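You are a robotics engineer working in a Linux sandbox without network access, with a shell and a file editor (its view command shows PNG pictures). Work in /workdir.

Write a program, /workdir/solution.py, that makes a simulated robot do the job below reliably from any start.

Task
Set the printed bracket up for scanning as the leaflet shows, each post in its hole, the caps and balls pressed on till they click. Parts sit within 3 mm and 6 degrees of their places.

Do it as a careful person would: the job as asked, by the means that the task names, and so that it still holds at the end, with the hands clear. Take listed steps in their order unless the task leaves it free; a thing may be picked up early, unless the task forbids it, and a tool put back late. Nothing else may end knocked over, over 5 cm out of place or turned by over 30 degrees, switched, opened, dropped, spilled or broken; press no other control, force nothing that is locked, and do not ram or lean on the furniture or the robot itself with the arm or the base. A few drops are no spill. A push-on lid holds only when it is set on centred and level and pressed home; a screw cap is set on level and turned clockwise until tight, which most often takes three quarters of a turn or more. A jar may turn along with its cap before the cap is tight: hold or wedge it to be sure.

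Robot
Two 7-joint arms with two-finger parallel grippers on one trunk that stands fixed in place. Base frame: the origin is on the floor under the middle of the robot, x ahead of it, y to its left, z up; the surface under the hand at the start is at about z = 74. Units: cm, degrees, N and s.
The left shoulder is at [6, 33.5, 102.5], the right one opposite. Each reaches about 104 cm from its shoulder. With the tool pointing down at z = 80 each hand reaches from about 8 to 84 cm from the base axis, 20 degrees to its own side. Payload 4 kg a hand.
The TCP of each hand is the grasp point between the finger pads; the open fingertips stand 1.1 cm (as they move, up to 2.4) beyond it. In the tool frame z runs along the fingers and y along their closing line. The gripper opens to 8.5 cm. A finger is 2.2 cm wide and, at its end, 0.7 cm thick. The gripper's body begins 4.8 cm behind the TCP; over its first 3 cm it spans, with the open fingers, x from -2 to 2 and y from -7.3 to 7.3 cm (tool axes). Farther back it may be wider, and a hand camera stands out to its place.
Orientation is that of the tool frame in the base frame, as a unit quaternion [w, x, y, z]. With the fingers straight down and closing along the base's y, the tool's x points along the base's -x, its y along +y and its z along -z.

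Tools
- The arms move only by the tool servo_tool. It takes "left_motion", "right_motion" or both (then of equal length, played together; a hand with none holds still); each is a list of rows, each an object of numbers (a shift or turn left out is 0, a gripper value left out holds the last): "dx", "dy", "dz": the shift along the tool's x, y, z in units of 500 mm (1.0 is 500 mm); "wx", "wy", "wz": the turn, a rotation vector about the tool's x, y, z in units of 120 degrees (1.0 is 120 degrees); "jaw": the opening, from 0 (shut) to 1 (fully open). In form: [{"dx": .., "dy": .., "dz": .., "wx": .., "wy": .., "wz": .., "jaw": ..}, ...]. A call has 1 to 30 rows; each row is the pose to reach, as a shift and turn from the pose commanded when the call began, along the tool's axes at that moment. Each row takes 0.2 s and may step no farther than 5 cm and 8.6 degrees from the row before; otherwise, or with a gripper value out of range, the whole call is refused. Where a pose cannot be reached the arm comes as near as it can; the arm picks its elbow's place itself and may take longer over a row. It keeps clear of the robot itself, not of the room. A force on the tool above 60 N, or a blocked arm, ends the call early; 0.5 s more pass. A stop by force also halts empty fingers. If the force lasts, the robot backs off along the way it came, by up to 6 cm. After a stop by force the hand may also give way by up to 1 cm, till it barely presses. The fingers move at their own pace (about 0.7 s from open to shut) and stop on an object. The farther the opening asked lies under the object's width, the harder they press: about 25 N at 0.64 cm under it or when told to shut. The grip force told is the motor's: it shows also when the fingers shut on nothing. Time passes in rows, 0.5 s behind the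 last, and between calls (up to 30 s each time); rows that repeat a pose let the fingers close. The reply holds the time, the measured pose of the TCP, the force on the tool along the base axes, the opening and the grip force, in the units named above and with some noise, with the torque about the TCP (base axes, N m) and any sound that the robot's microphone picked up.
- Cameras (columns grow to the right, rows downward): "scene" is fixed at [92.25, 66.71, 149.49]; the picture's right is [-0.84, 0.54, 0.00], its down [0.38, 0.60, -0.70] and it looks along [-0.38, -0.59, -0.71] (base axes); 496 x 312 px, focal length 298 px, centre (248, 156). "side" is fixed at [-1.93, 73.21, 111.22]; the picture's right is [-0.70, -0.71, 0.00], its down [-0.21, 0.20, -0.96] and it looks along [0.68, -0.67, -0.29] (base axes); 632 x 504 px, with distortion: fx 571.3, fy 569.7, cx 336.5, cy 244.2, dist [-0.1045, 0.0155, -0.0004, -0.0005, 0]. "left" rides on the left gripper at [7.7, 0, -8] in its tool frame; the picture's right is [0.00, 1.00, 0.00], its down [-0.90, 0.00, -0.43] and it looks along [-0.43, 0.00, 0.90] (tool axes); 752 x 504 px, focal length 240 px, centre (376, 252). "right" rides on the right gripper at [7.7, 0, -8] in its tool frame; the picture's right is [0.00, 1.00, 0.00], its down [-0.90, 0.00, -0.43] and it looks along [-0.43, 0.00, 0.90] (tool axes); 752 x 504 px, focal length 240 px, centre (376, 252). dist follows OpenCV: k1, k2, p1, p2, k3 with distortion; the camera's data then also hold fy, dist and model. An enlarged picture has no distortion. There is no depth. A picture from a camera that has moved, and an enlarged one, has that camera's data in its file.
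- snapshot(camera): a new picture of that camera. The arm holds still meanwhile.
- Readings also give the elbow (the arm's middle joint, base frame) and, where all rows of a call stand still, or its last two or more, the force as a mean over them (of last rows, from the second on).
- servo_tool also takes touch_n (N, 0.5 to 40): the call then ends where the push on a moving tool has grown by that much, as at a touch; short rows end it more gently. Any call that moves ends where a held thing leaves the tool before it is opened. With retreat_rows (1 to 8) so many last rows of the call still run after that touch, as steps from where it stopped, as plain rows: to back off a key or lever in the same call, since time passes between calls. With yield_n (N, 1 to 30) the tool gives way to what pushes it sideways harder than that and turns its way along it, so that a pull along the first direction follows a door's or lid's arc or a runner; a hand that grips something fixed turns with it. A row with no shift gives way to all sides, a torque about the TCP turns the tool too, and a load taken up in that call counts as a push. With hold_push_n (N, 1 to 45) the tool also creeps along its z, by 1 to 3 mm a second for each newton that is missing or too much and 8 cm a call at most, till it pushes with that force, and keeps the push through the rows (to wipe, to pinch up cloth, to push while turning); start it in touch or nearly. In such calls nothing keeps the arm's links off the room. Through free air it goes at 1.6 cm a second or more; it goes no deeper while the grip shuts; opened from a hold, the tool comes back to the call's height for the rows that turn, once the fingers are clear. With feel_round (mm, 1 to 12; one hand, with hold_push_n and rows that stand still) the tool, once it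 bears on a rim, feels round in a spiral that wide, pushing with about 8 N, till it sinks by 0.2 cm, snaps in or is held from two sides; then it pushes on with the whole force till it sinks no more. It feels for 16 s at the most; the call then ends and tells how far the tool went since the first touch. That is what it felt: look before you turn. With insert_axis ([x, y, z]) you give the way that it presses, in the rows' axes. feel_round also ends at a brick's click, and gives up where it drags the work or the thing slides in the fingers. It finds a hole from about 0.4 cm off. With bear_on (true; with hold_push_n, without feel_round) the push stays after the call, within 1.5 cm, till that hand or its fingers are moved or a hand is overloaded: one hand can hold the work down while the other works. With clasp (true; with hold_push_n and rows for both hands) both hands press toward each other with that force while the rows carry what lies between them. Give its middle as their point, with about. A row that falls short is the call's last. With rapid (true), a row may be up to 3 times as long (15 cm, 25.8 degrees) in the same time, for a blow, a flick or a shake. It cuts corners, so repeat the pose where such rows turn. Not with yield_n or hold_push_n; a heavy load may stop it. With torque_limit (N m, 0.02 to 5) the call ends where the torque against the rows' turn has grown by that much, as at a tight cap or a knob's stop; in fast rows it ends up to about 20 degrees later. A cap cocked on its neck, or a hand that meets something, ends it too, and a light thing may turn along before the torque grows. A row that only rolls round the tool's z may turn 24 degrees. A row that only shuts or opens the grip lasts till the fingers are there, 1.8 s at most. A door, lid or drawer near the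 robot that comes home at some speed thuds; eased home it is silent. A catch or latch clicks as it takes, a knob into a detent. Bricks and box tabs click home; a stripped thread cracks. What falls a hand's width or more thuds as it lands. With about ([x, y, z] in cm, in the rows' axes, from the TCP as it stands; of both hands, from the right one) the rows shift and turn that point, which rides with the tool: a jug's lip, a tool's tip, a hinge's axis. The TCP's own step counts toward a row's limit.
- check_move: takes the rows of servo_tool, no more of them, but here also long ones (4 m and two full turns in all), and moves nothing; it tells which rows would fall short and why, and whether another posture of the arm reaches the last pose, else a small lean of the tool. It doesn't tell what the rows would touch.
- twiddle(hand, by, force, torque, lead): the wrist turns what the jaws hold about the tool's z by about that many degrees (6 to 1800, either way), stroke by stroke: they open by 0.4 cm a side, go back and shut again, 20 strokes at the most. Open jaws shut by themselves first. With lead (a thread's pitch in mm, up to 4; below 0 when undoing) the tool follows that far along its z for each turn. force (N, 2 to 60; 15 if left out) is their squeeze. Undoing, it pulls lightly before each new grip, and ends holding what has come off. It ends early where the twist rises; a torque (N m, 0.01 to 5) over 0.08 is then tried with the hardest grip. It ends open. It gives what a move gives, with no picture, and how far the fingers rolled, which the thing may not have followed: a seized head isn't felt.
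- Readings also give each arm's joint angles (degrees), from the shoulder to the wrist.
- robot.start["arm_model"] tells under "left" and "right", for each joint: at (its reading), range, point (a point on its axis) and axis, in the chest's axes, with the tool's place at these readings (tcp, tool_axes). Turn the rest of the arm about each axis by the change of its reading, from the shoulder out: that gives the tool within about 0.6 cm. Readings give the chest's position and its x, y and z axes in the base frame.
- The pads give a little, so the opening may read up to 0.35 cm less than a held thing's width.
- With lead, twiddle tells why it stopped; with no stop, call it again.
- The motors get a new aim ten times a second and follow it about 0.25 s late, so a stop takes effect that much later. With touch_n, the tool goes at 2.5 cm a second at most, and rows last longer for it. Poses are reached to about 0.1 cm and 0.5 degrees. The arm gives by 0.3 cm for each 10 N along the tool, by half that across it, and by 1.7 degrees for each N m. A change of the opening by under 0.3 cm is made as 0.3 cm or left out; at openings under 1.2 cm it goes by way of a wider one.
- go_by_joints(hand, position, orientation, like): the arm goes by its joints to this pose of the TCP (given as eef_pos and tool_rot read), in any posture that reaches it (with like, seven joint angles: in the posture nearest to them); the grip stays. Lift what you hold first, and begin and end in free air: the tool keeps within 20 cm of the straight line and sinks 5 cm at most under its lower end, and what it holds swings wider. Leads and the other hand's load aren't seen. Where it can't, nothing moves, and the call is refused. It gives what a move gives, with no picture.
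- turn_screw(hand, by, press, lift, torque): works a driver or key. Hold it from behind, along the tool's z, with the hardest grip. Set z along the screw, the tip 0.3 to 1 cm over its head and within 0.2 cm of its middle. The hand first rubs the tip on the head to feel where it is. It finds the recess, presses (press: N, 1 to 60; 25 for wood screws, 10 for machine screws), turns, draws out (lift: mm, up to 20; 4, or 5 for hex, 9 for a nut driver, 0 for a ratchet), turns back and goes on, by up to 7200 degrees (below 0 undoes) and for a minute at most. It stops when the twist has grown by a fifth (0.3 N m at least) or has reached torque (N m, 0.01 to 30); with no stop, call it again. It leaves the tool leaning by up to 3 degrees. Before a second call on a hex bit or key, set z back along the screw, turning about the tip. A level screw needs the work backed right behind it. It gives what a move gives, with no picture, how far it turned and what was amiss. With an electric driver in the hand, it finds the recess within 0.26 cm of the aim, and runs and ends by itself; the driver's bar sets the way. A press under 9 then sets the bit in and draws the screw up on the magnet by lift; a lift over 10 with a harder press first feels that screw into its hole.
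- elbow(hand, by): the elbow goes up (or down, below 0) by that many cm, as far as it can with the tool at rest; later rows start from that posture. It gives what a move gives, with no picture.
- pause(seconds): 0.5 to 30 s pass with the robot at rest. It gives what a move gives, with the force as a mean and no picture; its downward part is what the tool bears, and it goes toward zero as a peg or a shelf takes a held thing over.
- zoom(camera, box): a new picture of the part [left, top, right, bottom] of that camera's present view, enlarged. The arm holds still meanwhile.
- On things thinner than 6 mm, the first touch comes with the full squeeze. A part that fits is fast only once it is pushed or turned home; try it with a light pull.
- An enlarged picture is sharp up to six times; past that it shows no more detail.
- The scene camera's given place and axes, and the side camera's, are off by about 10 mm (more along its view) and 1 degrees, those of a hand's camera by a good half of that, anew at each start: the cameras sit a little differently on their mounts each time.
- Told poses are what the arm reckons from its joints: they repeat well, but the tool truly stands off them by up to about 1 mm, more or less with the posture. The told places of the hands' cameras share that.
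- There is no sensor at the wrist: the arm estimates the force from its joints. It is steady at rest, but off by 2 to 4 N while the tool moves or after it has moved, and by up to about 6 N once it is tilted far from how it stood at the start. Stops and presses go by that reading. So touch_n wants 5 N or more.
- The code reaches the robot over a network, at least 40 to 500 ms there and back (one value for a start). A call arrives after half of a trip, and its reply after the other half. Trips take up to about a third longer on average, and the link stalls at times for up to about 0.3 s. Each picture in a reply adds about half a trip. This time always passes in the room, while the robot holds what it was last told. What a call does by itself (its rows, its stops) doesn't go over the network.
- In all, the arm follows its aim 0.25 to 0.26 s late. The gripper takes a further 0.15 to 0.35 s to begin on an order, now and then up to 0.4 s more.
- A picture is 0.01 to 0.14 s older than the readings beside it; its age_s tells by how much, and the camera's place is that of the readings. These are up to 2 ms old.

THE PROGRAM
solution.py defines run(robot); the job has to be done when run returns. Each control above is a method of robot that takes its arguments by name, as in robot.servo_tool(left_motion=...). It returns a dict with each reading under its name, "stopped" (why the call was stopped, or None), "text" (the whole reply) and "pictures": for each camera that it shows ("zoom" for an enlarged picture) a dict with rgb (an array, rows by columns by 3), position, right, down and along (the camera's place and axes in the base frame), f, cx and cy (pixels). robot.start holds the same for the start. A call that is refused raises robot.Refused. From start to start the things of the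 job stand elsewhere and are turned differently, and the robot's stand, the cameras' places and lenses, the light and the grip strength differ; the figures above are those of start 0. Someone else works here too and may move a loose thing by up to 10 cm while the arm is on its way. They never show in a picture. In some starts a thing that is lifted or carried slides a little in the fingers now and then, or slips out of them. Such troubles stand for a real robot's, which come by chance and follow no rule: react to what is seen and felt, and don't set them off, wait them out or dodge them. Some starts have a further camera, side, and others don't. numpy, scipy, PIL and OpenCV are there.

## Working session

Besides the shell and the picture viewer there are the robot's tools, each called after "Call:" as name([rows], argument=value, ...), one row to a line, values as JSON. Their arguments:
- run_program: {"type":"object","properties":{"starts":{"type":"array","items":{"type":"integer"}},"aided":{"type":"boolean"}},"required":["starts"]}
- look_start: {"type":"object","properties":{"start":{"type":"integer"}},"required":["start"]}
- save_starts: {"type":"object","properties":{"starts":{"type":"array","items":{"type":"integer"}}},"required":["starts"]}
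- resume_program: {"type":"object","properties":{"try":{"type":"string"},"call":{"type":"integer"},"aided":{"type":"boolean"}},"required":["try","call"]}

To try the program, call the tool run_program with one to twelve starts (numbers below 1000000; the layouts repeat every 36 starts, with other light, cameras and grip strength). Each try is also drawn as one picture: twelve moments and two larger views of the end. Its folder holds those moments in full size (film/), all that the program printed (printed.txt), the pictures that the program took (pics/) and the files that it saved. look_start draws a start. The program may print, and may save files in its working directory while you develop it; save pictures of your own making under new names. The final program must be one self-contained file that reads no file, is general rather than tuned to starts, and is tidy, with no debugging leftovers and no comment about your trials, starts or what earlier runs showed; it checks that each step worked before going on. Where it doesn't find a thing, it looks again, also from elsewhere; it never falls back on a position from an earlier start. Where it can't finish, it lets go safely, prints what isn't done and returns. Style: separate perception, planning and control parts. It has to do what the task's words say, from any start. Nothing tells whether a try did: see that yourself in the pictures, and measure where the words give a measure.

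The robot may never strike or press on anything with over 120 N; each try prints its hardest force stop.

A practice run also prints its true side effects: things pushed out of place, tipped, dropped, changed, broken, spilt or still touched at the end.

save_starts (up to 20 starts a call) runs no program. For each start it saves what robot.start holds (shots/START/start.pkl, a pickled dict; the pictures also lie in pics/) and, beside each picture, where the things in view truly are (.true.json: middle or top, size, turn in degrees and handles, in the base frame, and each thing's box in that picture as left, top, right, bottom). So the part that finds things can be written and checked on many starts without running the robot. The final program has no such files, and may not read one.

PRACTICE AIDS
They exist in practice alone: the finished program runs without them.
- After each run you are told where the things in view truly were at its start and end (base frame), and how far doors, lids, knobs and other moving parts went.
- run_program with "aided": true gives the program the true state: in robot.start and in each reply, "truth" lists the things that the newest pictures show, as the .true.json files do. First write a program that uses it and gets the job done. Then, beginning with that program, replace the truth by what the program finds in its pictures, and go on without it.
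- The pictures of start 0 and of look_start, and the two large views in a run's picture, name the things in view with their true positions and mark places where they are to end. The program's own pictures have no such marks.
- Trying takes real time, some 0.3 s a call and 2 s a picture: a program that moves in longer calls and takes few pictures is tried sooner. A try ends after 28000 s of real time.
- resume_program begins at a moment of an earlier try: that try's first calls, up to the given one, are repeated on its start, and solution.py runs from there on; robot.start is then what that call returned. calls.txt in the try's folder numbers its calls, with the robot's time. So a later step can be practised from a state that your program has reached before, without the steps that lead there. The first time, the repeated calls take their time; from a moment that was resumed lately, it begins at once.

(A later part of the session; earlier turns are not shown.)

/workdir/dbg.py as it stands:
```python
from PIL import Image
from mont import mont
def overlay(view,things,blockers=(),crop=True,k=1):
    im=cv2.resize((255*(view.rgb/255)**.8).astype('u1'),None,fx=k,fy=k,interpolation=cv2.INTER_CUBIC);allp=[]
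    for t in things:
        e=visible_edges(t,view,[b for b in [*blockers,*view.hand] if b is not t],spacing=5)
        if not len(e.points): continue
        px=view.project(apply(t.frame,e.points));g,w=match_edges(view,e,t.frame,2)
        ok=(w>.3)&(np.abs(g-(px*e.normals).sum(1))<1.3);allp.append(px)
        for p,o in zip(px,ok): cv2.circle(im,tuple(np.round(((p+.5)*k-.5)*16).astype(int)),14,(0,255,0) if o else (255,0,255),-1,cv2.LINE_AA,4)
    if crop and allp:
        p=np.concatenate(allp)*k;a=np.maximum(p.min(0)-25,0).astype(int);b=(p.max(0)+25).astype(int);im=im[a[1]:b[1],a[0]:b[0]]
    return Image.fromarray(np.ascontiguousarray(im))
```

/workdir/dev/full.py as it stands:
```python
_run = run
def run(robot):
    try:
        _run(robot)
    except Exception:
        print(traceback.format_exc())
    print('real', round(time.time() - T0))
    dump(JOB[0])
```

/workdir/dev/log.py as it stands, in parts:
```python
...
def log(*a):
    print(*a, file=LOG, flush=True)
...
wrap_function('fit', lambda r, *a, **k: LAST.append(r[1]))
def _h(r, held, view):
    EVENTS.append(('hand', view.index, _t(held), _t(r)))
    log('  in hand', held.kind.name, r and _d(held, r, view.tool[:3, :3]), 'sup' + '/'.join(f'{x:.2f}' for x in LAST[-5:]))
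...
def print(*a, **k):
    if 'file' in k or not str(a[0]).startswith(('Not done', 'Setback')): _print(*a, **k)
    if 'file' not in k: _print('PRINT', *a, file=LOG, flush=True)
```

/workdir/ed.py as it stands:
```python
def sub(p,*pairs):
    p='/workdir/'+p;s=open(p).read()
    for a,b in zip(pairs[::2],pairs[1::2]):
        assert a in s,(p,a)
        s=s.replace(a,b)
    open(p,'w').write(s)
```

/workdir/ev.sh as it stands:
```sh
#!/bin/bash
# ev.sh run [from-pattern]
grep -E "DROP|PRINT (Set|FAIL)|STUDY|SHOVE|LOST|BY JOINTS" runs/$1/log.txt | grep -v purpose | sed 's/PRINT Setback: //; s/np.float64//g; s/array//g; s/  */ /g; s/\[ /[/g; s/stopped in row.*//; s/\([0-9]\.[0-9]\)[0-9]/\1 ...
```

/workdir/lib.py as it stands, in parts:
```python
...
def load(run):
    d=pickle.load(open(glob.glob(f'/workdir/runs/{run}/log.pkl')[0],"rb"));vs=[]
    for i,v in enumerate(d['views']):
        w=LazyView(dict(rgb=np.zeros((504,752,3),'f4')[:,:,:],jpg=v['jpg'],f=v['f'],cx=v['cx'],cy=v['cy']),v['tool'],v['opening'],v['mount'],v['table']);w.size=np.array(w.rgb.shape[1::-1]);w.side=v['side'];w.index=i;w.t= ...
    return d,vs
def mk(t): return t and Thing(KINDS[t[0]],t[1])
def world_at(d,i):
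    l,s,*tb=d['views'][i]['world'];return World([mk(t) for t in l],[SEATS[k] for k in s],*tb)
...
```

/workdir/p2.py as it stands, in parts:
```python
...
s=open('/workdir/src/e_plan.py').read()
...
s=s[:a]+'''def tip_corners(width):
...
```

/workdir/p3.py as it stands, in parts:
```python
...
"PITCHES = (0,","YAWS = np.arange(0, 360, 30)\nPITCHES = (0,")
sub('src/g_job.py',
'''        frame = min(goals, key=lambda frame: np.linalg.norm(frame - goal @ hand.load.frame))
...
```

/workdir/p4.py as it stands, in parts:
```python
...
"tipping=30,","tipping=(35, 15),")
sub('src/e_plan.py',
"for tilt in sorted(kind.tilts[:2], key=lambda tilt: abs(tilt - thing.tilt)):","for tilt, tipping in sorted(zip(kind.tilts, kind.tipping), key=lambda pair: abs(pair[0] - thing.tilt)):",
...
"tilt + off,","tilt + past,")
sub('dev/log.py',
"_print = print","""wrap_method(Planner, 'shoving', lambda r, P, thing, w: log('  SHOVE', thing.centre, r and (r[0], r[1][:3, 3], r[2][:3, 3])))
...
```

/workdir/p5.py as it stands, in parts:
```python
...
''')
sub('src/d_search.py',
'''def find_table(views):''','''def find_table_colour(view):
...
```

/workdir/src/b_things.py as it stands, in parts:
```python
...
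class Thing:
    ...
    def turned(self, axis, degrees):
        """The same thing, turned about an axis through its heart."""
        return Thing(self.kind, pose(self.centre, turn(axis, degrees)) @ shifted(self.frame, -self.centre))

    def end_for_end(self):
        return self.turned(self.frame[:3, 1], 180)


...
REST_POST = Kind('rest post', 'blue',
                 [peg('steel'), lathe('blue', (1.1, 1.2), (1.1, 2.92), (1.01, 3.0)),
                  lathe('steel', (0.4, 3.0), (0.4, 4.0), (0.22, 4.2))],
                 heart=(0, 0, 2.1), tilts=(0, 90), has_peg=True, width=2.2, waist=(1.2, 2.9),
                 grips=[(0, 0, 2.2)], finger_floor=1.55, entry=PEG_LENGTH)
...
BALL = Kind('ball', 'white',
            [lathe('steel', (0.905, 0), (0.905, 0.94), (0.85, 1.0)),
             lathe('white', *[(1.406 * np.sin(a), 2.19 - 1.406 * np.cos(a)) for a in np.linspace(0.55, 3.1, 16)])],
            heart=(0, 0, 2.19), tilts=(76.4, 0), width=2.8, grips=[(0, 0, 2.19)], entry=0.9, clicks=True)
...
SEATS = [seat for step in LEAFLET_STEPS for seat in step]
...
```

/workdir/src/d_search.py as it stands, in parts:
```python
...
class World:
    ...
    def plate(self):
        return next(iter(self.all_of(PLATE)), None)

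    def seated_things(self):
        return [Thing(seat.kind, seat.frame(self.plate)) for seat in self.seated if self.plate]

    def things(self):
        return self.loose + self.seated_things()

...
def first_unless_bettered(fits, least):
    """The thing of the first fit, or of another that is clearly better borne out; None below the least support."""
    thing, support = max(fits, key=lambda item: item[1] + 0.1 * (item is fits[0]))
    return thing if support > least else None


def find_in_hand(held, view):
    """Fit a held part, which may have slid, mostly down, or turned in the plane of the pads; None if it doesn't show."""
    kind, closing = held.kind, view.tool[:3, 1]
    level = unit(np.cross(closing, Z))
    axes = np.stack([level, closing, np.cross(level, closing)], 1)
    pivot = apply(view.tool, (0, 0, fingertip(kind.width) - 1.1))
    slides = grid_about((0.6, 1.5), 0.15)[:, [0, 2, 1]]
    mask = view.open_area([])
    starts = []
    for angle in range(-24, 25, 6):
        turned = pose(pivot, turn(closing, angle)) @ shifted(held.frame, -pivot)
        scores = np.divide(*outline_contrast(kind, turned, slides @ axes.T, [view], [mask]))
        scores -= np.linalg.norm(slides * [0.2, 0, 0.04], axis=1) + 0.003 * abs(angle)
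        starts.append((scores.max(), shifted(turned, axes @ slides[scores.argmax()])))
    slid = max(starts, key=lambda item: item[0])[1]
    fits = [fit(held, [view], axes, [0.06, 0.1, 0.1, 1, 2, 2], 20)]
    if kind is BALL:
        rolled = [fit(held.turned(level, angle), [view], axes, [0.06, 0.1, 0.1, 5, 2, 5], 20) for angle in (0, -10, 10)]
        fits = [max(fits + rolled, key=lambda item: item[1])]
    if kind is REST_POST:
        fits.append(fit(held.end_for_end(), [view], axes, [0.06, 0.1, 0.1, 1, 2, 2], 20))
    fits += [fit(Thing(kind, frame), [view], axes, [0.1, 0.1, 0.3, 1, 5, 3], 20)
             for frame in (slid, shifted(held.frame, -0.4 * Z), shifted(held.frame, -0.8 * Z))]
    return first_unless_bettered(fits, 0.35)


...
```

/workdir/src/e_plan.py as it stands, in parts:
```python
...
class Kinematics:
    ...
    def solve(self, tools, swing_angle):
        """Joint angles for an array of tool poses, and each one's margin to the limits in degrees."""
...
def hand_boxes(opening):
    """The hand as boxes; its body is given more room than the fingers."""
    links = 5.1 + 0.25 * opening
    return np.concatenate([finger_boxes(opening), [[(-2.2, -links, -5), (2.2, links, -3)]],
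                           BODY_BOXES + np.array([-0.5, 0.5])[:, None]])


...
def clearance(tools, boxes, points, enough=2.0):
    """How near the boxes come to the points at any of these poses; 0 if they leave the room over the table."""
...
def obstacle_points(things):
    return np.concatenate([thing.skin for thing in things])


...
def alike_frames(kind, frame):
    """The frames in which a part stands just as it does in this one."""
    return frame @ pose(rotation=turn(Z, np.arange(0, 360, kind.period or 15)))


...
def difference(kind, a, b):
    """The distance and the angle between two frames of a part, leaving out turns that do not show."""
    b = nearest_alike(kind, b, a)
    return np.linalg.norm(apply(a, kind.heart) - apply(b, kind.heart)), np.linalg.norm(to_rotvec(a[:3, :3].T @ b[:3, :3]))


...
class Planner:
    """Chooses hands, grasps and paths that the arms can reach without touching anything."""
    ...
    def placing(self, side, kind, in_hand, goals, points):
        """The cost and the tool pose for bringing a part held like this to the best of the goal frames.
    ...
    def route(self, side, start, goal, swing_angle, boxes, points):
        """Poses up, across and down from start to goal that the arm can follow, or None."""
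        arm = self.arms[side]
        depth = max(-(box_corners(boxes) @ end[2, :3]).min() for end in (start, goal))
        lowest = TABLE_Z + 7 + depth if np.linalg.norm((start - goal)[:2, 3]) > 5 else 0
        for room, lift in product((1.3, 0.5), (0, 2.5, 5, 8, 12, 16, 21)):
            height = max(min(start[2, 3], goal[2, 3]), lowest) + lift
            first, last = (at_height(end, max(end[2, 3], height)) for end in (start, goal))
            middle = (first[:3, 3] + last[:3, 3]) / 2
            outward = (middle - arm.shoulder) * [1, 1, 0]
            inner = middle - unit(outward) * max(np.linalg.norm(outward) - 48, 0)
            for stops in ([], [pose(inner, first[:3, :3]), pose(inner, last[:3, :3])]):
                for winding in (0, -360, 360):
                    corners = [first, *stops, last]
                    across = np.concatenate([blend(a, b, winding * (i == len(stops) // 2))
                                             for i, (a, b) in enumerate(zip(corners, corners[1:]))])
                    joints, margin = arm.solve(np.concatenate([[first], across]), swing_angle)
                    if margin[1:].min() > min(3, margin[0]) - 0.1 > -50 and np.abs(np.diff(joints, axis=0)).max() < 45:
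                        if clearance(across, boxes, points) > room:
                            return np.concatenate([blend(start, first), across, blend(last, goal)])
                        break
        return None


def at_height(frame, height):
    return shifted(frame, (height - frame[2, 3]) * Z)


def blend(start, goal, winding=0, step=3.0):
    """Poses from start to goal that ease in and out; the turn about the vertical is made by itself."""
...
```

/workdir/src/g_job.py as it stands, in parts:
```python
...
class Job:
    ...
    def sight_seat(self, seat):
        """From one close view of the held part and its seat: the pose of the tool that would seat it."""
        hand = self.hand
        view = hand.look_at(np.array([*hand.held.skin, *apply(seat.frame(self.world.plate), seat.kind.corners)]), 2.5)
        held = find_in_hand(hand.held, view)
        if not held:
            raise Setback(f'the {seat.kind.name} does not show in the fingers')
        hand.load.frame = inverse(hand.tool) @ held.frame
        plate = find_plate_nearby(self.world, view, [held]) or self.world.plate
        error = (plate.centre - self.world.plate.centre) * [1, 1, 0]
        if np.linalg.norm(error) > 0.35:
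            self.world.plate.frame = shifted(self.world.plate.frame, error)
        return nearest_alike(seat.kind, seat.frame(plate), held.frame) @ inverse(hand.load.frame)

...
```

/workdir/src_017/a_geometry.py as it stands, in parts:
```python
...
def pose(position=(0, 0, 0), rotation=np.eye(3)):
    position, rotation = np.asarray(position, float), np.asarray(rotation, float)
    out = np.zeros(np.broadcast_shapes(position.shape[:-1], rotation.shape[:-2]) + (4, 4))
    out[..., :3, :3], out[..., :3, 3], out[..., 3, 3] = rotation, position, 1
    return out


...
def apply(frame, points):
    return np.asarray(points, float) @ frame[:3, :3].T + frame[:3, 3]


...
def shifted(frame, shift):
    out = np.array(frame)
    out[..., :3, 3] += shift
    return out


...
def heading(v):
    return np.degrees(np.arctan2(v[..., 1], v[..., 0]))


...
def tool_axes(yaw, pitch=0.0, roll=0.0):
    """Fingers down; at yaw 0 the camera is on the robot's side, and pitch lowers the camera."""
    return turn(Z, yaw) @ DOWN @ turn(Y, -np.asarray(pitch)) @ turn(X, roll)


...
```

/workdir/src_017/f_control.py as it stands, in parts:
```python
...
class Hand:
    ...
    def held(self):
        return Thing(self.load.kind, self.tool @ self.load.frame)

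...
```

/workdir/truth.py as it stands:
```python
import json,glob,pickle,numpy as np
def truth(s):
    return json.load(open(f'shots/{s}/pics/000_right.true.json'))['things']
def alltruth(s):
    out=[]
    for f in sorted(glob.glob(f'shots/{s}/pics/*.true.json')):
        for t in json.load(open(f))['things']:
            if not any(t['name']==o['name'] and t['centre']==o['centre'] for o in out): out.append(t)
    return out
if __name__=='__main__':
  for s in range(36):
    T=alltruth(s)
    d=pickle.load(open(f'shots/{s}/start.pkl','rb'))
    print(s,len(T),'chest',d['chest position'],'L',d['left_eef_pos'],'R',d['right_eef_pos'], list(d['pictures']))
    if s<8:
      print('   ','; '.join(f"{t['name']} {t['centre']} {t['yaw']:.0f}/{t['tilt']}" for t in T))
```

View /workdir/v/a.png

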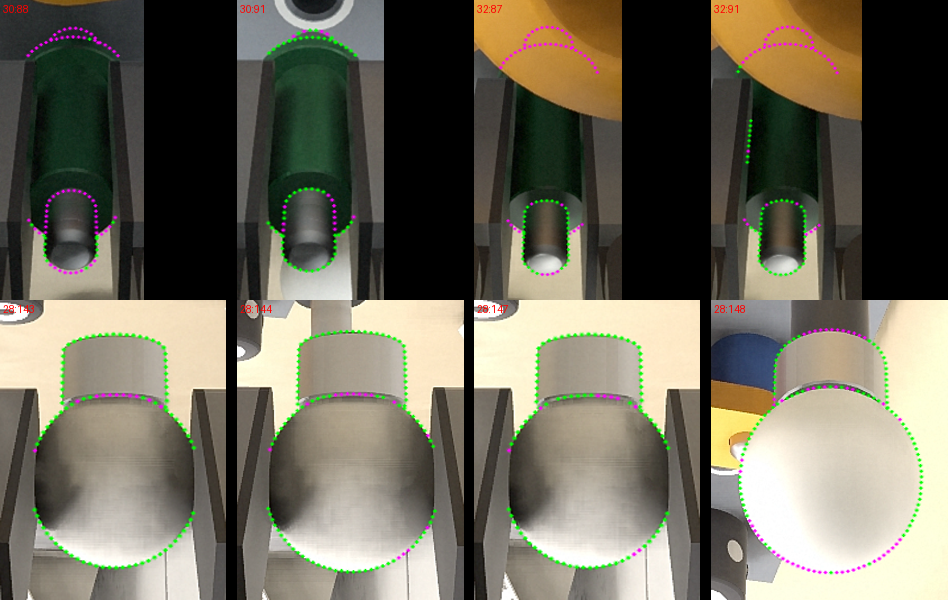

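```bash
cd /workdir && python - <<'E'
from ed import sub
sub('src/d_search.py',
"def find_in_hand(held, view):","def find_in_hand(held, view, blockers):",
"""    fits = [fit(held, [view], axes, [0.06, 0.1, 0.1, 1, 2, 2], 20)]
    if kind is BALL:
        rolled = [fit(held.turned(level, angle), [view], axes, [0.06, 0.1, 0.1, 5, 2, 5], 20) for angle in (0, -10, 10)]
        fits = [max(fits + rolled, key=lambda item: item[1])]
    if kind is REST_POST:
        fits.append(fit(held.end_for_end(), [view], axes, [0.06, 0.1, 0.1, 1, 2, 2], 20))
    fits += [fit(Thing(kind, frame), [view], axes, [0.1, 0.1, 0.3, 1, 5, 3], 20)
             for frame in (slid, shifted(held.frame, -0.4 * Z), shifted(held.frame, -0.8 * Z))]
    return first_unless_bettered(fits, 0.35)
""","""
    def fitted(start, spread=(0.06, 0.1, 0.1, 1, 2, 2)):
        return fit(start, [view], axes, spread, 20, blockers)

    fits = [fitted(held)]
    if kind is BALL:
        rolled = [fitted(held.turned(level, angle), (0.06, 0.1, 0.1, 5, 2, 5)) for angle in (0, -10, 10)]
        fits = [max(fits + rolled, key=lambda item: item[1])]
    if kind is REST_POST:
        fits.append(fitted(held.end_for_end()))
    fits += [fitted(Thing(kind, frame), (0.1, 0.1, 0.3, 1, 5, 3))
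             for frame in (slid, shifted(held.frame, -0.4 * Z), shifted(held.frame, -0.8 * Z))]
    return first_unless_bettered(fits, 0.2)
""")
sub('src/g_job.py',"find_in_hand(hand.held, view)","find_in_hand(hand.held, view, [self.world.plate, *self.world.seated_things()])")
sub('dev/log.py',"def _h(r, held, view):","def _h(r, held, view, b):")
E
cat > tih.py <<'E'
from lib import *
import re
_fit=fit;L=[]
def fit(*a,**k):
    r=_fit(*a,**k);L.append(r[1]);return r
for r in sys.argv[1:]:
    d,vs=load(r);lines=[l for l in open(f'runs/{r}/log.txt') if l.startswith('  in hand')];worst=[]
    for e,l in zip([e for e in d['events'] if e[0]=='hand'],lines):
        i=e[1];W=world_at(d,i);v=vs[i];v.__dict__['rgb']=cv2.imdecode(v.jpg,1).astype('f4');h=mk(e[2]);v.hand.append(h);L.clear()
        n=find_in_hand(h,v,[W.plate,*W.seated_things()]);o=mk(e[3] or e[2])
        df=n and difference(h.kind,n.frame,o.frame);worst.append((round(max(L),2),h.kind.name))
        if not n or df[0]>.08 or df[1]>2.5 or not e[3]: print(r,i,h.kind.name,df and np.round(df,2),np.round(L,2),l.split('sup')[-1].strip(),flush=True)
        del v.__dict__['rgb'];v._maps={}
    print(r,sorted(worst)[:3])
E
python tih.py 020_start30 020_start32 020_start27 & python tih.py 020_start28 020_start31 020_start33; wait
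cat > troute.py <<'E'
from lib import *
start=pickle.load(open('shots/0/start.pkl','rb'));P=Planner(dict(start))
d,vs=load('020_start28');i=121;W=world_at(d,122);l=mk(d['views'][122]['load'])
pts=obstacle_points(W.things());seat=SEATS[15]
c,tool=P.placing('right',BALL,l.frame,alike_frames(BALL,seat.frame(W.plate)),pts)
goal=shifted(tool,2.9*Z);s=shifted(vs[121].tool,3*Z);arm=P.arms['right']
print(c,goal[:3,3],goal[:3,2],heading(goal[:3,0]),s[:3,2],heading(s[:3,0]))
for h in (0,3,5,8,12): print(h,arm.solve(shifted(goal,h*Z),0))
print(arm.solve(s,0),arm.limits.T)
b=hand_boxes(2.75);print(P.route('right',s,goal,0,b,pts) is None, [round(clearance([shifted(goal,h*Z)],b,pts),2) for h in (0,2.5,5,8,12)])
E
python troute.py
```

```text
5.054729174287438 [71.62  9.11 88.82] [ 0.8  -0.45 -0.4 ] 143.9852668874188 [ 0.16  0.06 -0.98] 21.663764155361424
0 (array([[53.75, 74.34,  0.  , 39.32, 70.49, 74.85, 67.72]]), array([37.32]))
3 (array([[53.75, 71.88,  0.  , 39.27, 69.87, 75.7 , 70.16]]), array([37.27]))
5 (array([[53.75, 70.38,  0.  , 38.89, 69.44, 76.35, 71.97]]), array([36.89]))
8 (array([[53.75, 68.38,  0.  , 37.8 , 68.76, 77.46, 74.94]]), array([35.8]))
12 (array([[53.75, 66.19,  0.  , 35.25, 67.85, 79.21, 79.43]]), array([33.25]))
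(array([[ 8.71, 50.82,  0.  , 75.87, -3.  , 43.55, 14.92]]), array([33.55])) [[-175. -126. -175.    2. -175. -117. -175.]
 [ 175.  126.  175.  145.  175.  117.  175.]]
False [np.float64(2.0), np.float64(2.0), np.float64(2.0), np.float64(2.0), np.float64(2.0)]Traceback (most recent call last):
  File "/workdir/tih.py", line 11, in <module>
    df=n and difference(h.kind,n.frame,o.frame);worst.append((round(max(L),2),h.kind.name))
                                                                    ~~~^^^
ValueError: max() iterable argument is empty
Traceback (most recent call last):
  File "/workdir/tih.py", line 11, in <module>
    df=n and difference(h.kind,n.frame,o.frame);worst.append((round(max(L),2),h.kind.name))
                                                                    ~~~^^^
ValueError: max() iterable argument is empty
```

```bash
cd /workdir && sed -i '1s/.*/exec(open("lib.py").read())/' tih.py && (python tih.py 020_start30 020_start32 020_start27 & python tih.py 020_start28 020_start31 020_start33; wait); cat >> troute.py <<'E'
corners=apply(l.frame,BALL.corners);b2=np.concatenate([b,[[corners.min(0),corners.max(0)]]])
print([(sw,P.route('right',s,goal,sw,b2,pts) is None) for sw in (-60,-40,-20,-10,0,10,20,40,60)])
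print(W.plate.centre,[t.kind.name for t in W.loose],W.seated[-1].kind.name,len(W.seated))
E
python troute.py | tail -2; grep -B14 -m1 "found no way" runs/020_start28/log.txt | grep way | head -2
```

```text
020_start30 17 rest post [0.1  0.56] [0.66 0.5  0.59 0.65 0.59] 0.64/0.50/0.64/0.66/0.74
020_start30 38 clamp post [0.56 1.09] [0.77 0.41 0.87 0.91] 0.98/0.67/0.69/0.68/0.68
020_start30 87 short stem [0.16 0.87] [0.67 0.69 0.76 0.74] 0.99/0.65/0.69/0.74/0.76
020_start30 88 short stem [0.03 0.14] [0.64 0.35 0.1  0.46] 0.99/0.34/0.41/0.31/0.25
020_start30 92 short stem [0.39 0.24] [0.49 0.61 0.62 0.08] 0.99/0.38/0.34/0.31/0.30
020_start30 106 long stem [0.12 1.55] [0.52 0.   0.83 0.56] 0.88/0.78/0.74/0.78/0.77
020_start30 [(np.float64(0.62), 'short stem'), (np.float64(0.64), 'short stem'), (np.float64(0.66), 'long stem')]
020_start32 38 clamp post [0.17 0.49] [0.8  0.92 0.89 0.87] 0.99/0.70/0.72/0.71/0.71
020_start32 87 short stem [0.02 0.15] [0.72 0.64 0.2  0.25] 0.99/0.34/0.26/0.23/0.23
020_start28 [(np.float64(0.55), 'short stem'), (np.float64(0.66), 'long stem'), (np.float64(0.68), 'ball')]
020_start31 93 long stem [0.8 0.3] [0.56 0.57 0.6  0.72] 0.90/0.66/0.67/0.46/0.48
020_start31 125 ball [0.   6.21] [0.45 0.69 0.71 0.41 0.68 0.76 0.2 ] 0.77/0.75/0.13/0.76/0.20
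020_start31 [(np.float64(0.53), 'long stem'), (np.float64(0.57), 'long stem'), (np.float64(0.64), 'short stem')]
020_start33 86 short stem [0.1  0.95] [0.64 0.63 0.64 0.86] 0.99/0.63/0.64/0.64/0.64
020_start33 87 short stem [0.35 1.43] [0.55 0.56 0.7  0.66] 0.98/0.53/0.47/0.53/0.46
020_start32 [(np.float64(0.59), 'rest post'), (np.float64(0.59), 'rest post'), (np.float64(0.62), 'rest post')]
020_start27 [(np.float64(0.59), 'short stem'), (np.float64(0.68), 'rest post'), (np.float64(0.74), 'rest post')]
020_start33 115 ball [ 0.01 18.09] [0.25 0.28 0.41 0.71 0.35 0.33 0.34] 0.82/0.81/0.18/0.34/0.15
020_start33 [(np.float64(0.7), 'short stem'), (np.float64(0.71), 'ball'), (np.float64(0.75), 'clamp post')]
[(-60, False), (-40, False), (-20, False), (-10, False), (0, False), (10, False), (20, False), (40, False), (60, False)]
[66.42  0.08 76.08] ['hole plate', 'leaflet', 'wide rack', 'long rack'] ball 15
  way right cost5.4 tilt10 at[ 68.32 -22.18  76.79] open4.6 
PRINT Setback: it found no way there; nothing moved.
```

```bash
cd /workdir && sed -i 's/;v.hand.append(h);L.clear/;L.clear/' tih.py && (python tih.py 020_start30 020_start32 020_start27 & python tih.py 020_start28 020_start31 020_start33; wait) | sed 's/np.float64//g'
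```

```text
020_start30 17 rest post [0.1  0.55] [0.67 0.56 0.45 0.53 0.45] 0.64/0.50/0.64/0.66/0.74
020_start30 87 short stem [0.16 0.87] [0.67 0.69 0.74 0.76] 0.99/0.65/0.69/0.74/0.76
020_start30 88 short stem [0.03 0.18] [0.64 0.64 0.36 0.28] 0.99/0.34/0.41/0.31/0.25
020_start28 87 short stem [0.18 1.29] [0.53 0.63 0.15 0.13] 0.99/0.55/0.55/0.38/0.35
020_start30 [((0.49), 'short stem'), ((0.64), 'short stem'), ((0.65), 'long stem')]
020_start32 38 clamp post [0.17 0.46] [0.8  0.92 0.81 0.8 ] 0.99/0.70/0.72/0.71/0.71
020_start32 45 clamp post [0.13 0.43] [0.74 0.71 0.74 0.88] 0.93/0.67/0.68/0.67/0.69
020_start32 87 short stem [0.02 0.15] [0.72 0.27 0.58 0.27] 0.99/0.34/0.26/0.23/0.23
020_start32 [((0.59), 'rest post'), ((0.59), 'rest post'), ((0.61), 'rest post')]
020_start27 31 rest post [0.28 2.45] [0.64 0.49 0.78 0.64 0.7 ] 0.61/0.48/0.37/0.61/0.61
020_start27 96 short stem [0.11 2.24] [0.59 0.69 0.7  0.15] 0.99/0.53/0.59/0.62/0.27
020_start27 [((0.7), 'short stem'), ((0.73), 'ball'), ((0.75), 'long stem')]
020_start28 [((0.63), 'short stem'), ((0.65), 'long stem'), ((0.67), 'ball')]
020_start31 [((0.55), 'long stem'), ((0.59), 'long stem'), ((0.61), 'long stem')]
020_start33 [((0.55), 'short stem'), ((0.64), 'short stem'), ((0.66), 'clamp post')]
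```

```bash
cd /workdir && sed -i 's/\[self.world.plate, \*self.world.seated_things()\])$/self.world.seated_things())/' src/g_job.py && grep -n "find_in_hand" src/g_job.py && sed -i 's/\[W.plate,\*W.seated_things()\]/W.seated_things()/' tih.py && (python tih.py 020_start30 020_start32 020_start27 & python tih.py 020_start28 020_start31 020_start33; wait) | sed 's/np.float64//g'; grep -nE " (67[0-9]|68[0-9])\.[0-9]" runs/020_start28/calls.txt | tail -9
```

```text
233:        held = find_in_hand(hand.held, view, self.world.seated_things())
020_start30 17 rest post [0.1  0.56] [0.65 0.52 0.65 0.65 0.75] 0.64/0.50/0.64/0.66/0.74
020_start30 87 short stem [0.16 0.87] [0.67 0.69 0.74 0.76] 0.99/0.65/0.69/0.74/0.76
020_start30 88 short stem [0.02 0.6 ] [0.34 0.42 0.15 0.17] 0.99/0.34/0.41/0.31/0.25
020_start30 [((0.38), 'short stem'), ((0.42), 'short stem'), ((0.65), 'long stem')]
020_start32 87 short stem [0.02 0.15] [0.72 0.23 0.56 0.36] 0.99/0.34/0.26/0.23/0.23
020_start32 [((0.56), 'rest post'), ((0.58), 'rest post'), ((0.61), 'rest post')]
020_start27 [((0.62), 'rest post'), ((0.64), 'short stem'), ((0.73), 'ball')]
020_start28 [((0.56), 'short stem'), ((0.65), 'long stem'), ((0.67), 'ball')]
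020_start31 [((0.55), 'long stem'), ((0.63), 'long stem'), ((0.67), 'long stem')]
020_start33 [((0.55), 'short stem'), ((0.64), 'clamp post'), ((0.64), 'short stem')]
300:300 673.3 s servo_tool
301:301 676.6 s servo_tool
302:302 677.0 s zoom
303:303 679.6 s servo_tool
304:304 681.2 s servo_tool
305:305 685.1 s servo_tool
306:306 685.9 s snapshot
307:307 687.8 s servo_tool
308:308 688.5 s snapshot
```

```bash
cd /workdir && ls shots | wc -l; sed -i "s#shots/0/start#shots/28/start#" troute.py; cat >> troute.py <<'E'
for j7 in (-100,15,100):
    P.readings['right_joint angles']=[0]*6+[j7]
    c,tool=P.placing('right',BALL,l.frame,alike_frames(BALL,seat.frame(W.plate)),pts);goal=shifted(tool,2.9*Z)
    print(j7,c,goal[:3,3],goal[:3,2],arm.solve(goal,0),[(sw,P.route('right',s,goal,sw,b2,pts) is None) for sw in (-40,-20,0,20,40)])
E
python troute.py | tail -6
```

```text
36
False [np.float64(2.0), np.float64(2.0), np.float64(2.0), np.float64(2.0), np.float64(2.0)]
[(-60, False), (-40, False), (-20, False), (-10, False), (0, False), (10, False), (20, False), (40, False), (60, False)]
[66.42  0.08 76.08] ['hole plate', 'leaflet', 'wide rack', 'long rack'] ball 15
-100 5.202060528756565 [71.5   8.81 88.82] [ 0.89 -0.23 -0.4 ] (array([[52.  , 63.47,  0.  , 66.12, 84.95, 57.4 , 54.22]]), array([47.4])) [(-40, True), (-20, True), (0, True), (20, True), (40, True)]
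15 4.972060528756565 [71.5   8.81 88.82] [ 0.89 -0.23 -0.4 ] (array([[52.  , 63.47,  0.  , 66.12, 84.95, 57.4 , 54.22]]), array([47.4])) [(-40, True), (-20, True), (0, True), (20, True), (40, True)]
100 4.968558400760815 [71.62  9.11 88.82] [ 0.8  -0.45 -0.4 ] (array([[53.78, 74.38,  0.  , 39.2 , 70.45, 74.87, 67.81]]), array([37.2])) [(-40, False), (-20, False), (0, False), (20, False), (40, False)]
```

```bash
cd /workdir && cat >> troute.py <<'E'
P.readings['right_joint angles']=[0]*6+[15]
c,tool=P.placing('right',BALL,l.frame,alike_frames(BALL,seat.frame(W.plate)),pts);goal=shifted(tool,2.9*Z)
for h in (89,94,100):
    first,last=at_height(s,h),at_height(goal,h);ac=blend(first,last);j,m=arm.solve(np.concatenate([[first],ac]),0)
    print(h,m.round(),np.abs(np.diff(j,axis=0)).max(),clearance(ac,b2,pts));print(j[::4].round())
E
python troute.py | tail -n +13 | tail -22
```

```text
 [ 52.  64.   0.  60.  76.  61.  61.]
 [ 52.  63.   0.  66.  85.  57.  54.]]
94 [ 53.  53.  53.  51.  48.  44.  40.  35.  30.  24.  17.   5. -99. -99. -99. -99. -99. -99. -99. -99. -99.   1.  21.  30.  38.  44.  48.  52.  52.  50.  49.  48.  48.] 25.756763546959874 2.0
[[  9.  41.   0.  66.  -2.  63.  14.]
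 [ 10.  45.   0.  60.  -2.  69.  18.]
 [ 15.  54.   0.  40.   1.  87.  29.]
 [ 23.  78.   0.   2.  11. 110.  47.]
 [ 33. 101.   0.   2.  25.  91.  57.]
 [ 43.  90.   0.   2.  41.  97.  78.]
 [ 49.  65.   0.  40.  56.  78.  77.]
 [ 52.  60.   0.  60.  73.  62.  66.]
 [ 52.  59.   0.  66.  82.  58.  60.]]
100 [ 45.  45.  43.  41.  38.  34.  30.  25.  18.  10. -99. -99. -99. -99. -99. -99. -99. -99. -99. -99. -99. -99.   6.  23.  33.  40.  45.  49.  52.  52.  51.  49.  49.] 25.0 2.0
[[  9.  39.   0.  59.  -2.  72.  13.]
 [ 10.  43.   0.  52.  -2.  79.  18.]
 [ 15.  54.   0.  29.   1.  99.  29.]
 [ 23.  69.   0.   2.  12. 119.  48.]
 [ 33.  78.   0.  27.  25.  89.  56.]
 [ 43.  73.   0.   2.  44. 109.  89.]
 [ 49.  62.   0.  35.  55.  82.  84.]
 [ 52.  56.   0.  57.  70.  65.  74.]
 [ 52.  54.   0.  64.  78.  59.  68.]]
```

```bash
cd /workdir && python - <<'E'
from ed import sub
sub('src/e_plan.py',
"""            for stops in ([], [pose(inner, first[:3, :3]), pose(inner, last[:3, :3])]):
""","""            leaning = [pose(inner, end[:3, :3]) for end in (first, last)]
            upright = [pose(inner, tool_axes(heading(end[:3, 1]) - 90)) for end in (first, last)]
            for stops in ([], leaning, upright):
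""")
E
python troute.py | sed -n 10,12p | cut -c130-; ./mk.sh dev/log.py dev/full.py
```

```text
([47.4])) [(-40, False), (-20, False), (0, False), (20, False), (40, False)]
```

Call:
run_program(starts=[34,35,101,114,117,118])

```text
start 34: the program ran to its end; ended at 1374 s after 561 calls; force stops 0; side effects: none; picture: runs/021_start34/film.png
truly, at the start (base frame, cm): hole plate middle [61.6, 9.9, 75.0], turned -87.0 degrees; rest post middle [35.1, 14.4, 76.1], turned 147.0 degrees; rest post middle [38.7, 36.8, 76.1], turned 88.0 degrees; rest post middle [46.2, 7.3, 76.1], turned -17.0 degrees; clamp post middle [86.5, 36.2, 76.9], turned 1.0 degrees; clamp post middle [75.2, 21.5, 76.9], turned -117.0 degrees; printed bracket middle [73.9, 32.8, 75.7], turned 119.0 degrees; clamp strap middle [79.7, -11.6, 74.5], turned 85.0 degrees; long stem middle [58.3, -7.3, 79.2], turned -90.0 degrees; long stem middle [58.2, -16.5, 79.2], turned -90.0 degrees; short stem middle [66.6, -21.9, 76.5], turned 55.0 degrees; target drum middle [50.4, -35.9, 75.9], turned -52.0 degrees; clamp cap middle [42.9, 17.9, 74.8], turned 27.0 degrees; clamp cap middle [74.6, 14.2, 74.8], turned -113.0 degrees; reference ball middle [60.4, -31.5, 75.3], turned 142.0 degrees; reference ball middle [35.7, -13.2, 75.3], turned 80.0 degrees
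truly, at the end (base frame, cm): hole plate middle [61.6, 9.9, 75.0], turned -87.0 degrees; rest post middle [67.9, 10.2, 76.9], turned 54.0 degrees; rest post middle [59.8, 5.5, 76.9], turned 53.0 degrees; rest post middle [59.3, 13.9, 76.9], turned 3.0 degrees; clamp post middle [64.0, 5.8, 77.7], turned 34.0 degrees; clamp post middle [63.5, 14.1, 77.7], turned 178.0 degrees; printed bracket middle [63.6, 10.0, 79.5], turned -86.0 degrees; clamp strap middle [63.8, 10.0, 79.1], turned 94.0 degrees; long stem middle [60.0, 1.4, 79.4], turned -87.0 degrees; long stem middle [67.4, 18.6, 79.4], turned -57.0 degrees; short stem middle [55.1, 13.7, 77.3], turned 89.0 degrees; target drum middle [68.4, 1.9, 76.7], turned 87.0 degrees; clamp cap middle [64.0, 5.8, 80.4], turned 120.0 degrees; clamp cap middle [63.5, 14.1, 80.4], turned -130.0 degrees; reference ball middle [60.0, 1.4, 85.0], turned 137.0 degrees; reference ball middle [67.4, 18.6, 85.0], turned 95.0 degrees
16 of 16 parts are on their seats.
real 1693

start 35: the program ran to its end; ended at 735 s after 377 calls; force stops 0; side effects: none; picture: runs/021_start35/film.png
truly, at the start (base frame, cm): hole plate middle [61.5, 0.0, 75.0], turned -90.0 degrees; rest post middle [42.3, 40.0, 76.1], turned -42.0 degrees; rest post middle [61.5, 41.1, 76.1], turned -155.0 degrees; rest post middle [44.5, -10.3, 76.1], turned 114.0 degrees; clamp post middle [33.0, 3.1, 76.9], turned 25.0 degrees; clamp post middle [46.8, 12.6, 76.9], turned 2.0 degrees; printed bracket middle [70.8, 22.1, 75.7], turned 44.0 degrees; clamp strap middle [85.4, -23.9, 74.5], turned 49.0 degrees; long stem middle [46.2, -17.6, 79.2], turned -73.0 degrees; long stem middle [48.8, -26.4, 79.2], turned -73.0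 degrees; short stem middle [47.7, -0.3, 76.5], turned -116.0 degrees; target drum middle [34.3, -28.1, 75.9], turned -46.0 degrees; clamp cap middle [70.1, 40.3, 74.8], turned -82.0 degrees; clamp cap middle [41.0, 17.9, 74.8], turned -27.0 degrees; reference ball middle [71.5, -16.2, 75.3], turned 159.0 degrees; reference ball middle [57.5, -45.5, 75.3], turned 151.0 degrees
truly, at the end (base frame, cm): hole plate middle [61.5, 0.0, 75.0], turned -90.0 degrees; rest post middle [67.8, 0.0, 76.9], turned -177.0 degrees; rest post middle [59.4, -4.2, 76.9], turned 176.0 degrees; rest post middle [59.4, 4.2, 76.9], turned 144.0 degrees; clamp post middle [63.6, -4.1, 77.7], turned -20.0 degrees; clamp post middle [63.6, 4.2, 77.7], turned -74.0 degrees; printed bracket middle [63.5, 0.0, 79.5], turned -90.0 degrees; clamp strap middle [63.6, 0.0, 79.1], turned 91.0 degrees; long stem middle [67.8, 8.4, 79.4], turned -43.0 degrees; long stem middle [59.4, -8.3, 79.4], turned -43.0 degrees; short stem middle [55.2, 4.2, 77.3], turned -116.0 degrees; target drum middle [67.8, -8.4, 76.7], turned -120.0 degrees; clamp cap middle [63.6, 4.2, 80.4], turned -127.0 degrees; clamp cap middle [63.6, -4.1, 80.4], turned -57.0 degrees; reference ball middle [59.4, -8.3, 85.0], turned 149.0 degrees; reference ball middle [67.8, 8.4, 85.0], turned 147.0 degrees
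16 of 16 parts are on their seats.
real 1000

start 101: the program ran to its end; ended at 828 s after 378 calls; force stops 0; side effects: none; picture: runs/021_start101/film.png
truly, at the start (base frame, cm): hole plate middle [53.2, -8.6, 75.0], turned 84.0 degrees; rest post middle [86.2, 20.5, 76.1], turned 14.0 degrees; rest post middle [32.2, 10.1, 76.1], turned -166.0 degrees; rest post middle [71.2, 3.2, 76.1], turned 143.0 degrees; clamp post middle [66.0, 28.7, 76.9], turned -89.0 degrees; clamp post middle [54.7, 28.2, 74.9], turned -11.0 degrees; printed bracket middle [72.0, 15.7, 75.7], turned 38.0 degrees; clamp strap middle [70.5, -30.7, 74.5], turned 87.0 degrees; long stem middle [56.1, -26.2, 79.2], turned -58.0 degrees; long stem middle [60.9, -34.1, 79.2], turned -58.0 degrees; short stem middle [37.9, -21.6, 76.5], turned -11.0 degrees; target drum middle [47.7, -47.9, 75.9], turned -162.0 degrees; clamp cap middle [53.5, 31.9, 74.8], turned 29.0 degrees; clamp cap middle [41.8, 30.4, 74.8], turned -64.0 degrees; reference ball middle [72.1, -9.7, 75.3], turned 143.0 degrees; reference ball middle [34.1, -34.7, 75.3], turned 61.0 degrees
truly, at the end (base frame, cm): hole plate middle [53.2, -8.6, 75.0], turned 84.0 degrees; rest post middle [55.8, -4.7, 76.9], turned -66.0 degrees; rest post middle [54.8, -13.1, 76.9], turned 127.0 degrees; rest post middle [47.0, -7.9, 76.9], turned 177.0 degrees; clamp post middle [50.7, -12.6, 77.7], turned -155.0 degrees; clamp post middle [51.6, -4.2, 77.7], turned -93.0 degrees; printed bracket middle [51.3, -8.5, 79.5], turned 83.0 degrees; clamp strap middle [51.2, -8.4, 79.1], turned 83.0 degrees; long stem middle [46.0, -16.3, 79.4], turned -50.0 degrees; long stem middle [56.2, -0.5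, 79.4], turned -36.0 degrees; short stem middle [59.0, -13.5, 77.3], turned -33.0 degrees; target drum middle [47.9, 0.4, 76.7], turned -79.0 degrees; clamp cap middle [50.7, -12.6, 80.4], turned -67.0 degrees; clamp cap middle [51.6, -4.2, 80.4], turned -131.0 degrees; reference ball middle [56.2, -0.5, 85.0], turned 152.0 degrees; reference ball middle [46.0, -16.3, 85.0], turned 65.0 degrees
16 of 16 parts are on their seats.
real 1117

start 114: the program ran to its end; ended at 756 s after 362 calls; force stops 0; side effects: none; picture: runs/021_start114/film.png
truly, at the start (base frame, cm): hole plate middle [62.3, 2.4, 75.0], turned -98.0 degrees; rest post middle [67.1, 24.6, 76.1], turned 22.0 degrees; rest post middle [39.4, 24.0, 76.1], turned 155.0 degrees; rest post middle [41.8, 29.0, 76.1], turned 119.0 degrees; clamp post middle [76.9, 8.3, 76.9], turned -38.0 degrees; clamp post middle [48.3, 8.4, 76.9], turned -156.0 degrees; printed bracket middle [82.5, 32.6, 75.7], turned -75.0 degrees; clamp strap middle [52.3, -15.1, 74.5], turned 172.0 degrees; long stem middle [51.1, -24.4, 79.2], turned -85.0 degrees; long stem middle [51.9, -33.5, 79.2], turned -85.0 degrees; short stem middle [61.4, -24.1, 76.5], turned 45.0 degrees; target drum middle [38.3, 1.7, 75.9], turned -121.0 degrees; clamp cap middle [66.1, 35.2, 74.8], turned -61.0 degrees; clamp cap middle [44.5, 12.6, 74.8], turned 98.0 degrees; reference ball middle [74.3, -20.4, 75.3], turned -141.0 degrees; reference ball middle [70.1, -14.0, 75.3], turned -85.0 degrees
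truly, at the end (base frame, cm): hole plate middle [62.3, 2.4, 75.0], turned -98.0 degrees; rest post middle [60.8, 6.9, 76.9], turned 15.0 degrees; rest post middle [68.5, 1.6, 76.9], turned 42.0 degrees; rest post middle [59.7, -1.5, 76.9], turned 51.0 degrees; clamp post middle [63.8, -2.0, 77.7], turned -46.0 degrees; clamp post middle [64.9, 6.3, 77.7], turned -178.0 degrees; printed bracket middle [64.2, 2.2, 79.5], turned -97.0 degrees; clamp strap middle [64.4, 2.1, 79.1], turned -97.0 degrees; long stem middle [69.6, 9.9, 79.4], turned -107.0 degrees; long stem middle [59.1, -5.6, 79.4], turned -78.0 degrees; short stem middle [56.6, 7.4, 77.3], turned 113.0 degrees; target drum middle [67.5, -6.7, 76.7], turned -129.0 degrees; clamp cap middle [64.9, 6.3, 80.4], turned -99.0 degrees; clamp cap middle [63.8, -2.0, 80.4], turned 61.0 degrees; reference ball middle [69.6, 9.9, 85.0], turned -91.0 degrees; reference ball middle [56.6, 7.4, 80.8], turned 157.0 degrees
16 of 16 parts are on their seats.
real 1056

start 117: the program ran to its end; ended at 773 s after 344 calls; force stops 0; side effects: none; picture: runs/021_start117/film.png
truly, at the start (base frame, cm): hole plate middle [68.9, -7.9, 75.0], turned 93.0 degrees; rest post middle [77.4, 8.2, 76.1], turned -21.0 degrees; rest post middle [45.6, 5.7, 76.1], turned 28.0 degrees; rest post middle [69.2, 17.5, 76.1], turned -20.0 degrees; clamp post middle [47.8, 26.4, 76.9], turned 92.0 degrees; clamp post middle [50.7, 4.5, 76.9], turned 152.0 degrees; printed bracket middle [73.6, 40.3, 75.7], turned -16.0 degrees; clamp strap middle [73.8, -48.5, 74.5], turned -120.0 degrees; long stem middle [49.0, -23.4, 79.2], turned -100.0 degrees; long stem middle [47.3, -32.4, 79.2], turned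 -100.0 degrees; short stem middle [50.2, -16.3, 76.5], turned -161.0 degrees; target drum middle [63.3, -48.0, 75.9], turned -88.0 degrees; clamp cap middle [75.3, 29.1, 74.8], turned -117.0 degrees; clamp cap middle [56.2, 34.6, 74.8], turned -176.0 degrees; reference ball middle [73.2, -29.7, 75.3], turned 43.0 degrees; reference ball middle [46.8, -9.3, 75.3], turned -65.0 degrees
truly, at the end (base frame, cm): hole plate middle [68.9, -7.9, 75.0], turned 93.0 degrees; rest post middle [62.6, -8.3, 76.9], turned -33.0 degrees; rest post middle [71.2, -12.0, 76.9], turned -14.0 degrees; rest post middle [70.7, -3.7, 76.9], turned 13.0 degrees; clamp post middle [66.6, -3.8, 77.7], turned -55.0 degrees; clamp post middle [67.0, -12.2, 77.7], turned 81.0 degrees; printed bracket middle [66.9, -8.1, 79.5], turned 93.0 degrees; clamp strap middle [66.8, -8.0, 79.1], turned -88.0 degrees; long stem middle [70.5, 0.6, 79.4], turned -157.0 degrees; long stem middle [63.0, -16.6, 79.4], turned -83.0 degrees; short stem middle [75.4, -11.8, 77.3], turned -98.0 degrees; target drum middle [62.1, 0.1, 76.7], turned -41.0 degrees; clamp cap middle [67.0, -12.2, 80.4], turned -159.0 degrees; clamp cap middle [66.6, -3.8, 80.4], turned -143.0 degrees; reference ball middle [70.5, 0.6, 85.0], turned 152.0 degrees; reference ball middle [75.4, -11.8, 80.8], turned -116.0 degrees
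16 of 16 parts are on their seats.
real 1032

start 118: the program ran to its end; ended at 1012 s after 436 calls; force stops 0; side effects: none; picture: runs/021_start118/film.png
truly, at the start (base frame, cm): hole plate middle [62.1, 6.5, 75.0], turned 88.0 degrees; rest post middle [46.6, -2.2, 76.1], turned 118.0 degrees; rest post middle [57.1, 41.9, 76.1], turned 131.0 degrees; rest post middle [62.0, 28.2, 76.1], turned 171.0 degrees; clamp post middle [83.5, 33.5, 76.9], turned -135.0 degrees; clamp post middle [73.5, 50.1, 76.9], turned -72.0 degrees; printed bracket middle [72.4, 28.9, 75.7], turned -138.0 degrees; clamp strap middle [63.0, -16.8, 74.5], turned -101.0 degrees; long stem middle [53.7, -11.5, 79.2], turned -86.0 degrees; long stem middle [54.2, -20.7, 79.2], turned -86.0 degrees; short stem middle [54.3, -33.1, 76.5], turned -136.0 degrees; target drum middle [44.9, 3.0, 75.9], turned -157.0 degrees; clamp cap middle [68.0, 39.8, 74.8], turned -84.0 degrees; clamp cap middle [63.1, 43.8, 74.8], turned -113.0 degrees; reference ball middle [66.5, -26.3, 75.3], turned 128.0 degrees; reference ball middle [46.8, -29.0, 75.3], turned -128.0 degrees
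truly, at the end (base frame, cm): hole plate middle [62.1, 6.5, 75.0], turned 88.0 degrees; rest post middle [55.8, 6.7, 76.9], turned 76.0 degrees; rest post middle [64.1, 2.2, 76.9], turned 84.0 degrees; rest post middle [64.3, 10.6, 76.9], turned 140.0 degrees; clamp post middle [60.1, 10.7, 77.7], turned -137.0 degrees; clamp post middle [59.9, 2.3, 77.7], turned -164.0 degrees; printed bracket middle [60.1, 6.5, 79.5], turned 88.0 degrees; clamp strap middle [60.0, 6.5, 79.1], turned 88.0 degrees; long stem middle [64.5, 14.8, 79.4], turned -58.0 degrees; long stem middle [55.6, -1.7, 79.4], turned -73.0 degrees; short stem middle [68.3, 2.1, 77.3], turned -34.0 degrees; target drum middle [56.1, 15.1, 76.7], turned -158.0 degrees; clamp cap middle [59.9, 2.3, 80.4], turned -131.0 degrees; clamp cap middle [60.1, 10.7, 80.4], turned -100.0 degrees; reference ball middle [64.5, 14.8, 85.0], turned -136.0 degrees; reference ball middle [68.3, 2.1, 80.8], turned -78.0 degrees
16 of 16 parts are on their seats.
real 1358
```

```bash
cd /workdir && cp -r src src_021; for s in 34 35 101 114 117 118; do echo -n "$s: "; ./ev.sh 021_start$s | sed 's/BY JOINTS[^;]*;/J;/g' | cut -c1-1900; done
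```

```text
34:  J;the rest post is not between the fingers.; STUDY rest post [38.4 36.9 76.1 ] 0 -> [(([38.6, 36.8, 76.0]), 0)] 0.8; LOST [68.1, 8.3, 84.6] 0.0 ;the rest post is not in the fingers.; STUDY rest post [82.2 2.2 75.1 ] 90 -> [(([82.2, 2.2, 75.1 ]), 90)] 0.8; STUDY rest post [47.0 -10.7 75.1 ] 90 -> [(([46.9, -10.7, 75.1]), 90)] 0.8; STUDY rest post [47.0 -9.1 75.1 ] 90 -> [(([47.0, -9.2, 75.1]), 90)] 0.8; STUDY rest post [46.9 -9. 75.1 ] 90 -> [(([46.8, -8.9, 75.1]), 90)] 0.8;the rest post does not come to lie well.; LOST [76.7, 34.1, 89.1] 2.8 ;the bracket is not in the fingers.; J; STUDY bracket [76.3 33.9 74.8 ] 0 -> [(([76.3, 33.9, 74.7]), 0)] 0.9; LOST [79.0, -15.9, 77.4] 0.0 ;the strap is not in the fingers.; STUDY strap [80.4 -11.5 74.5 ] 0 -> [(([80.1, -11.5, 74.9]), 0)] 0.9;the strap is not in the fingers.;the strap is not in the fingers.; J; STUDY strap [81.6 -11.1 74.5 ] 0 -> [(([81.7 , -11.2, 74.5]), 0)] 0.9; LOST [79.5, -6.4, 80.2] 0.0 ;the strap is not in the fingers.;
35: the bracket is not between the fingers.; J; STUDY bracket [75.1 26.9 74.8 ] 0 -> [(([75.2, 26.9, 74.8]), 0)] 0.9;
101: 
114: the ball is not between the fingers.; J; STUDY ball [74.7 -20.0 75.4] 76 -> [(([74.6, -20.1, 75.4]), 76)] 0.9; STUDY ball [41.1 0.0 75.4 ] 76 -> [(([41.0, 0.0, 75.4]), 76)] 0.8;
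117:  J;
118:  J; LOST [38.4, -6.9, 78.7] 0.0 ;the rest post is not in the fingers.; STUDY rest post [38.5 -7.0 75.1 ] 90 -> [(([38.5, -7. , 75.1]), 90)] 0.9; STUDY rest post [37.9 -6.0 76.1 ] 0 -> [(([37.9, -6.1 , 76.1]), 0)] 0.9; LOST [57.1, -25.6, 85.5] 0.0 ;the short stem is not in the fingers.; J; STUDY short stem [54.6 -34.0 74.8] 97 -> [(([54.5, -34.0, 74.8]), 97)] 0.8; STUDY short stem [40.9 -0.0 76.9 ] 0 -> [(([40.9, -0.0, 76.9]), 0)] 0.8;
```

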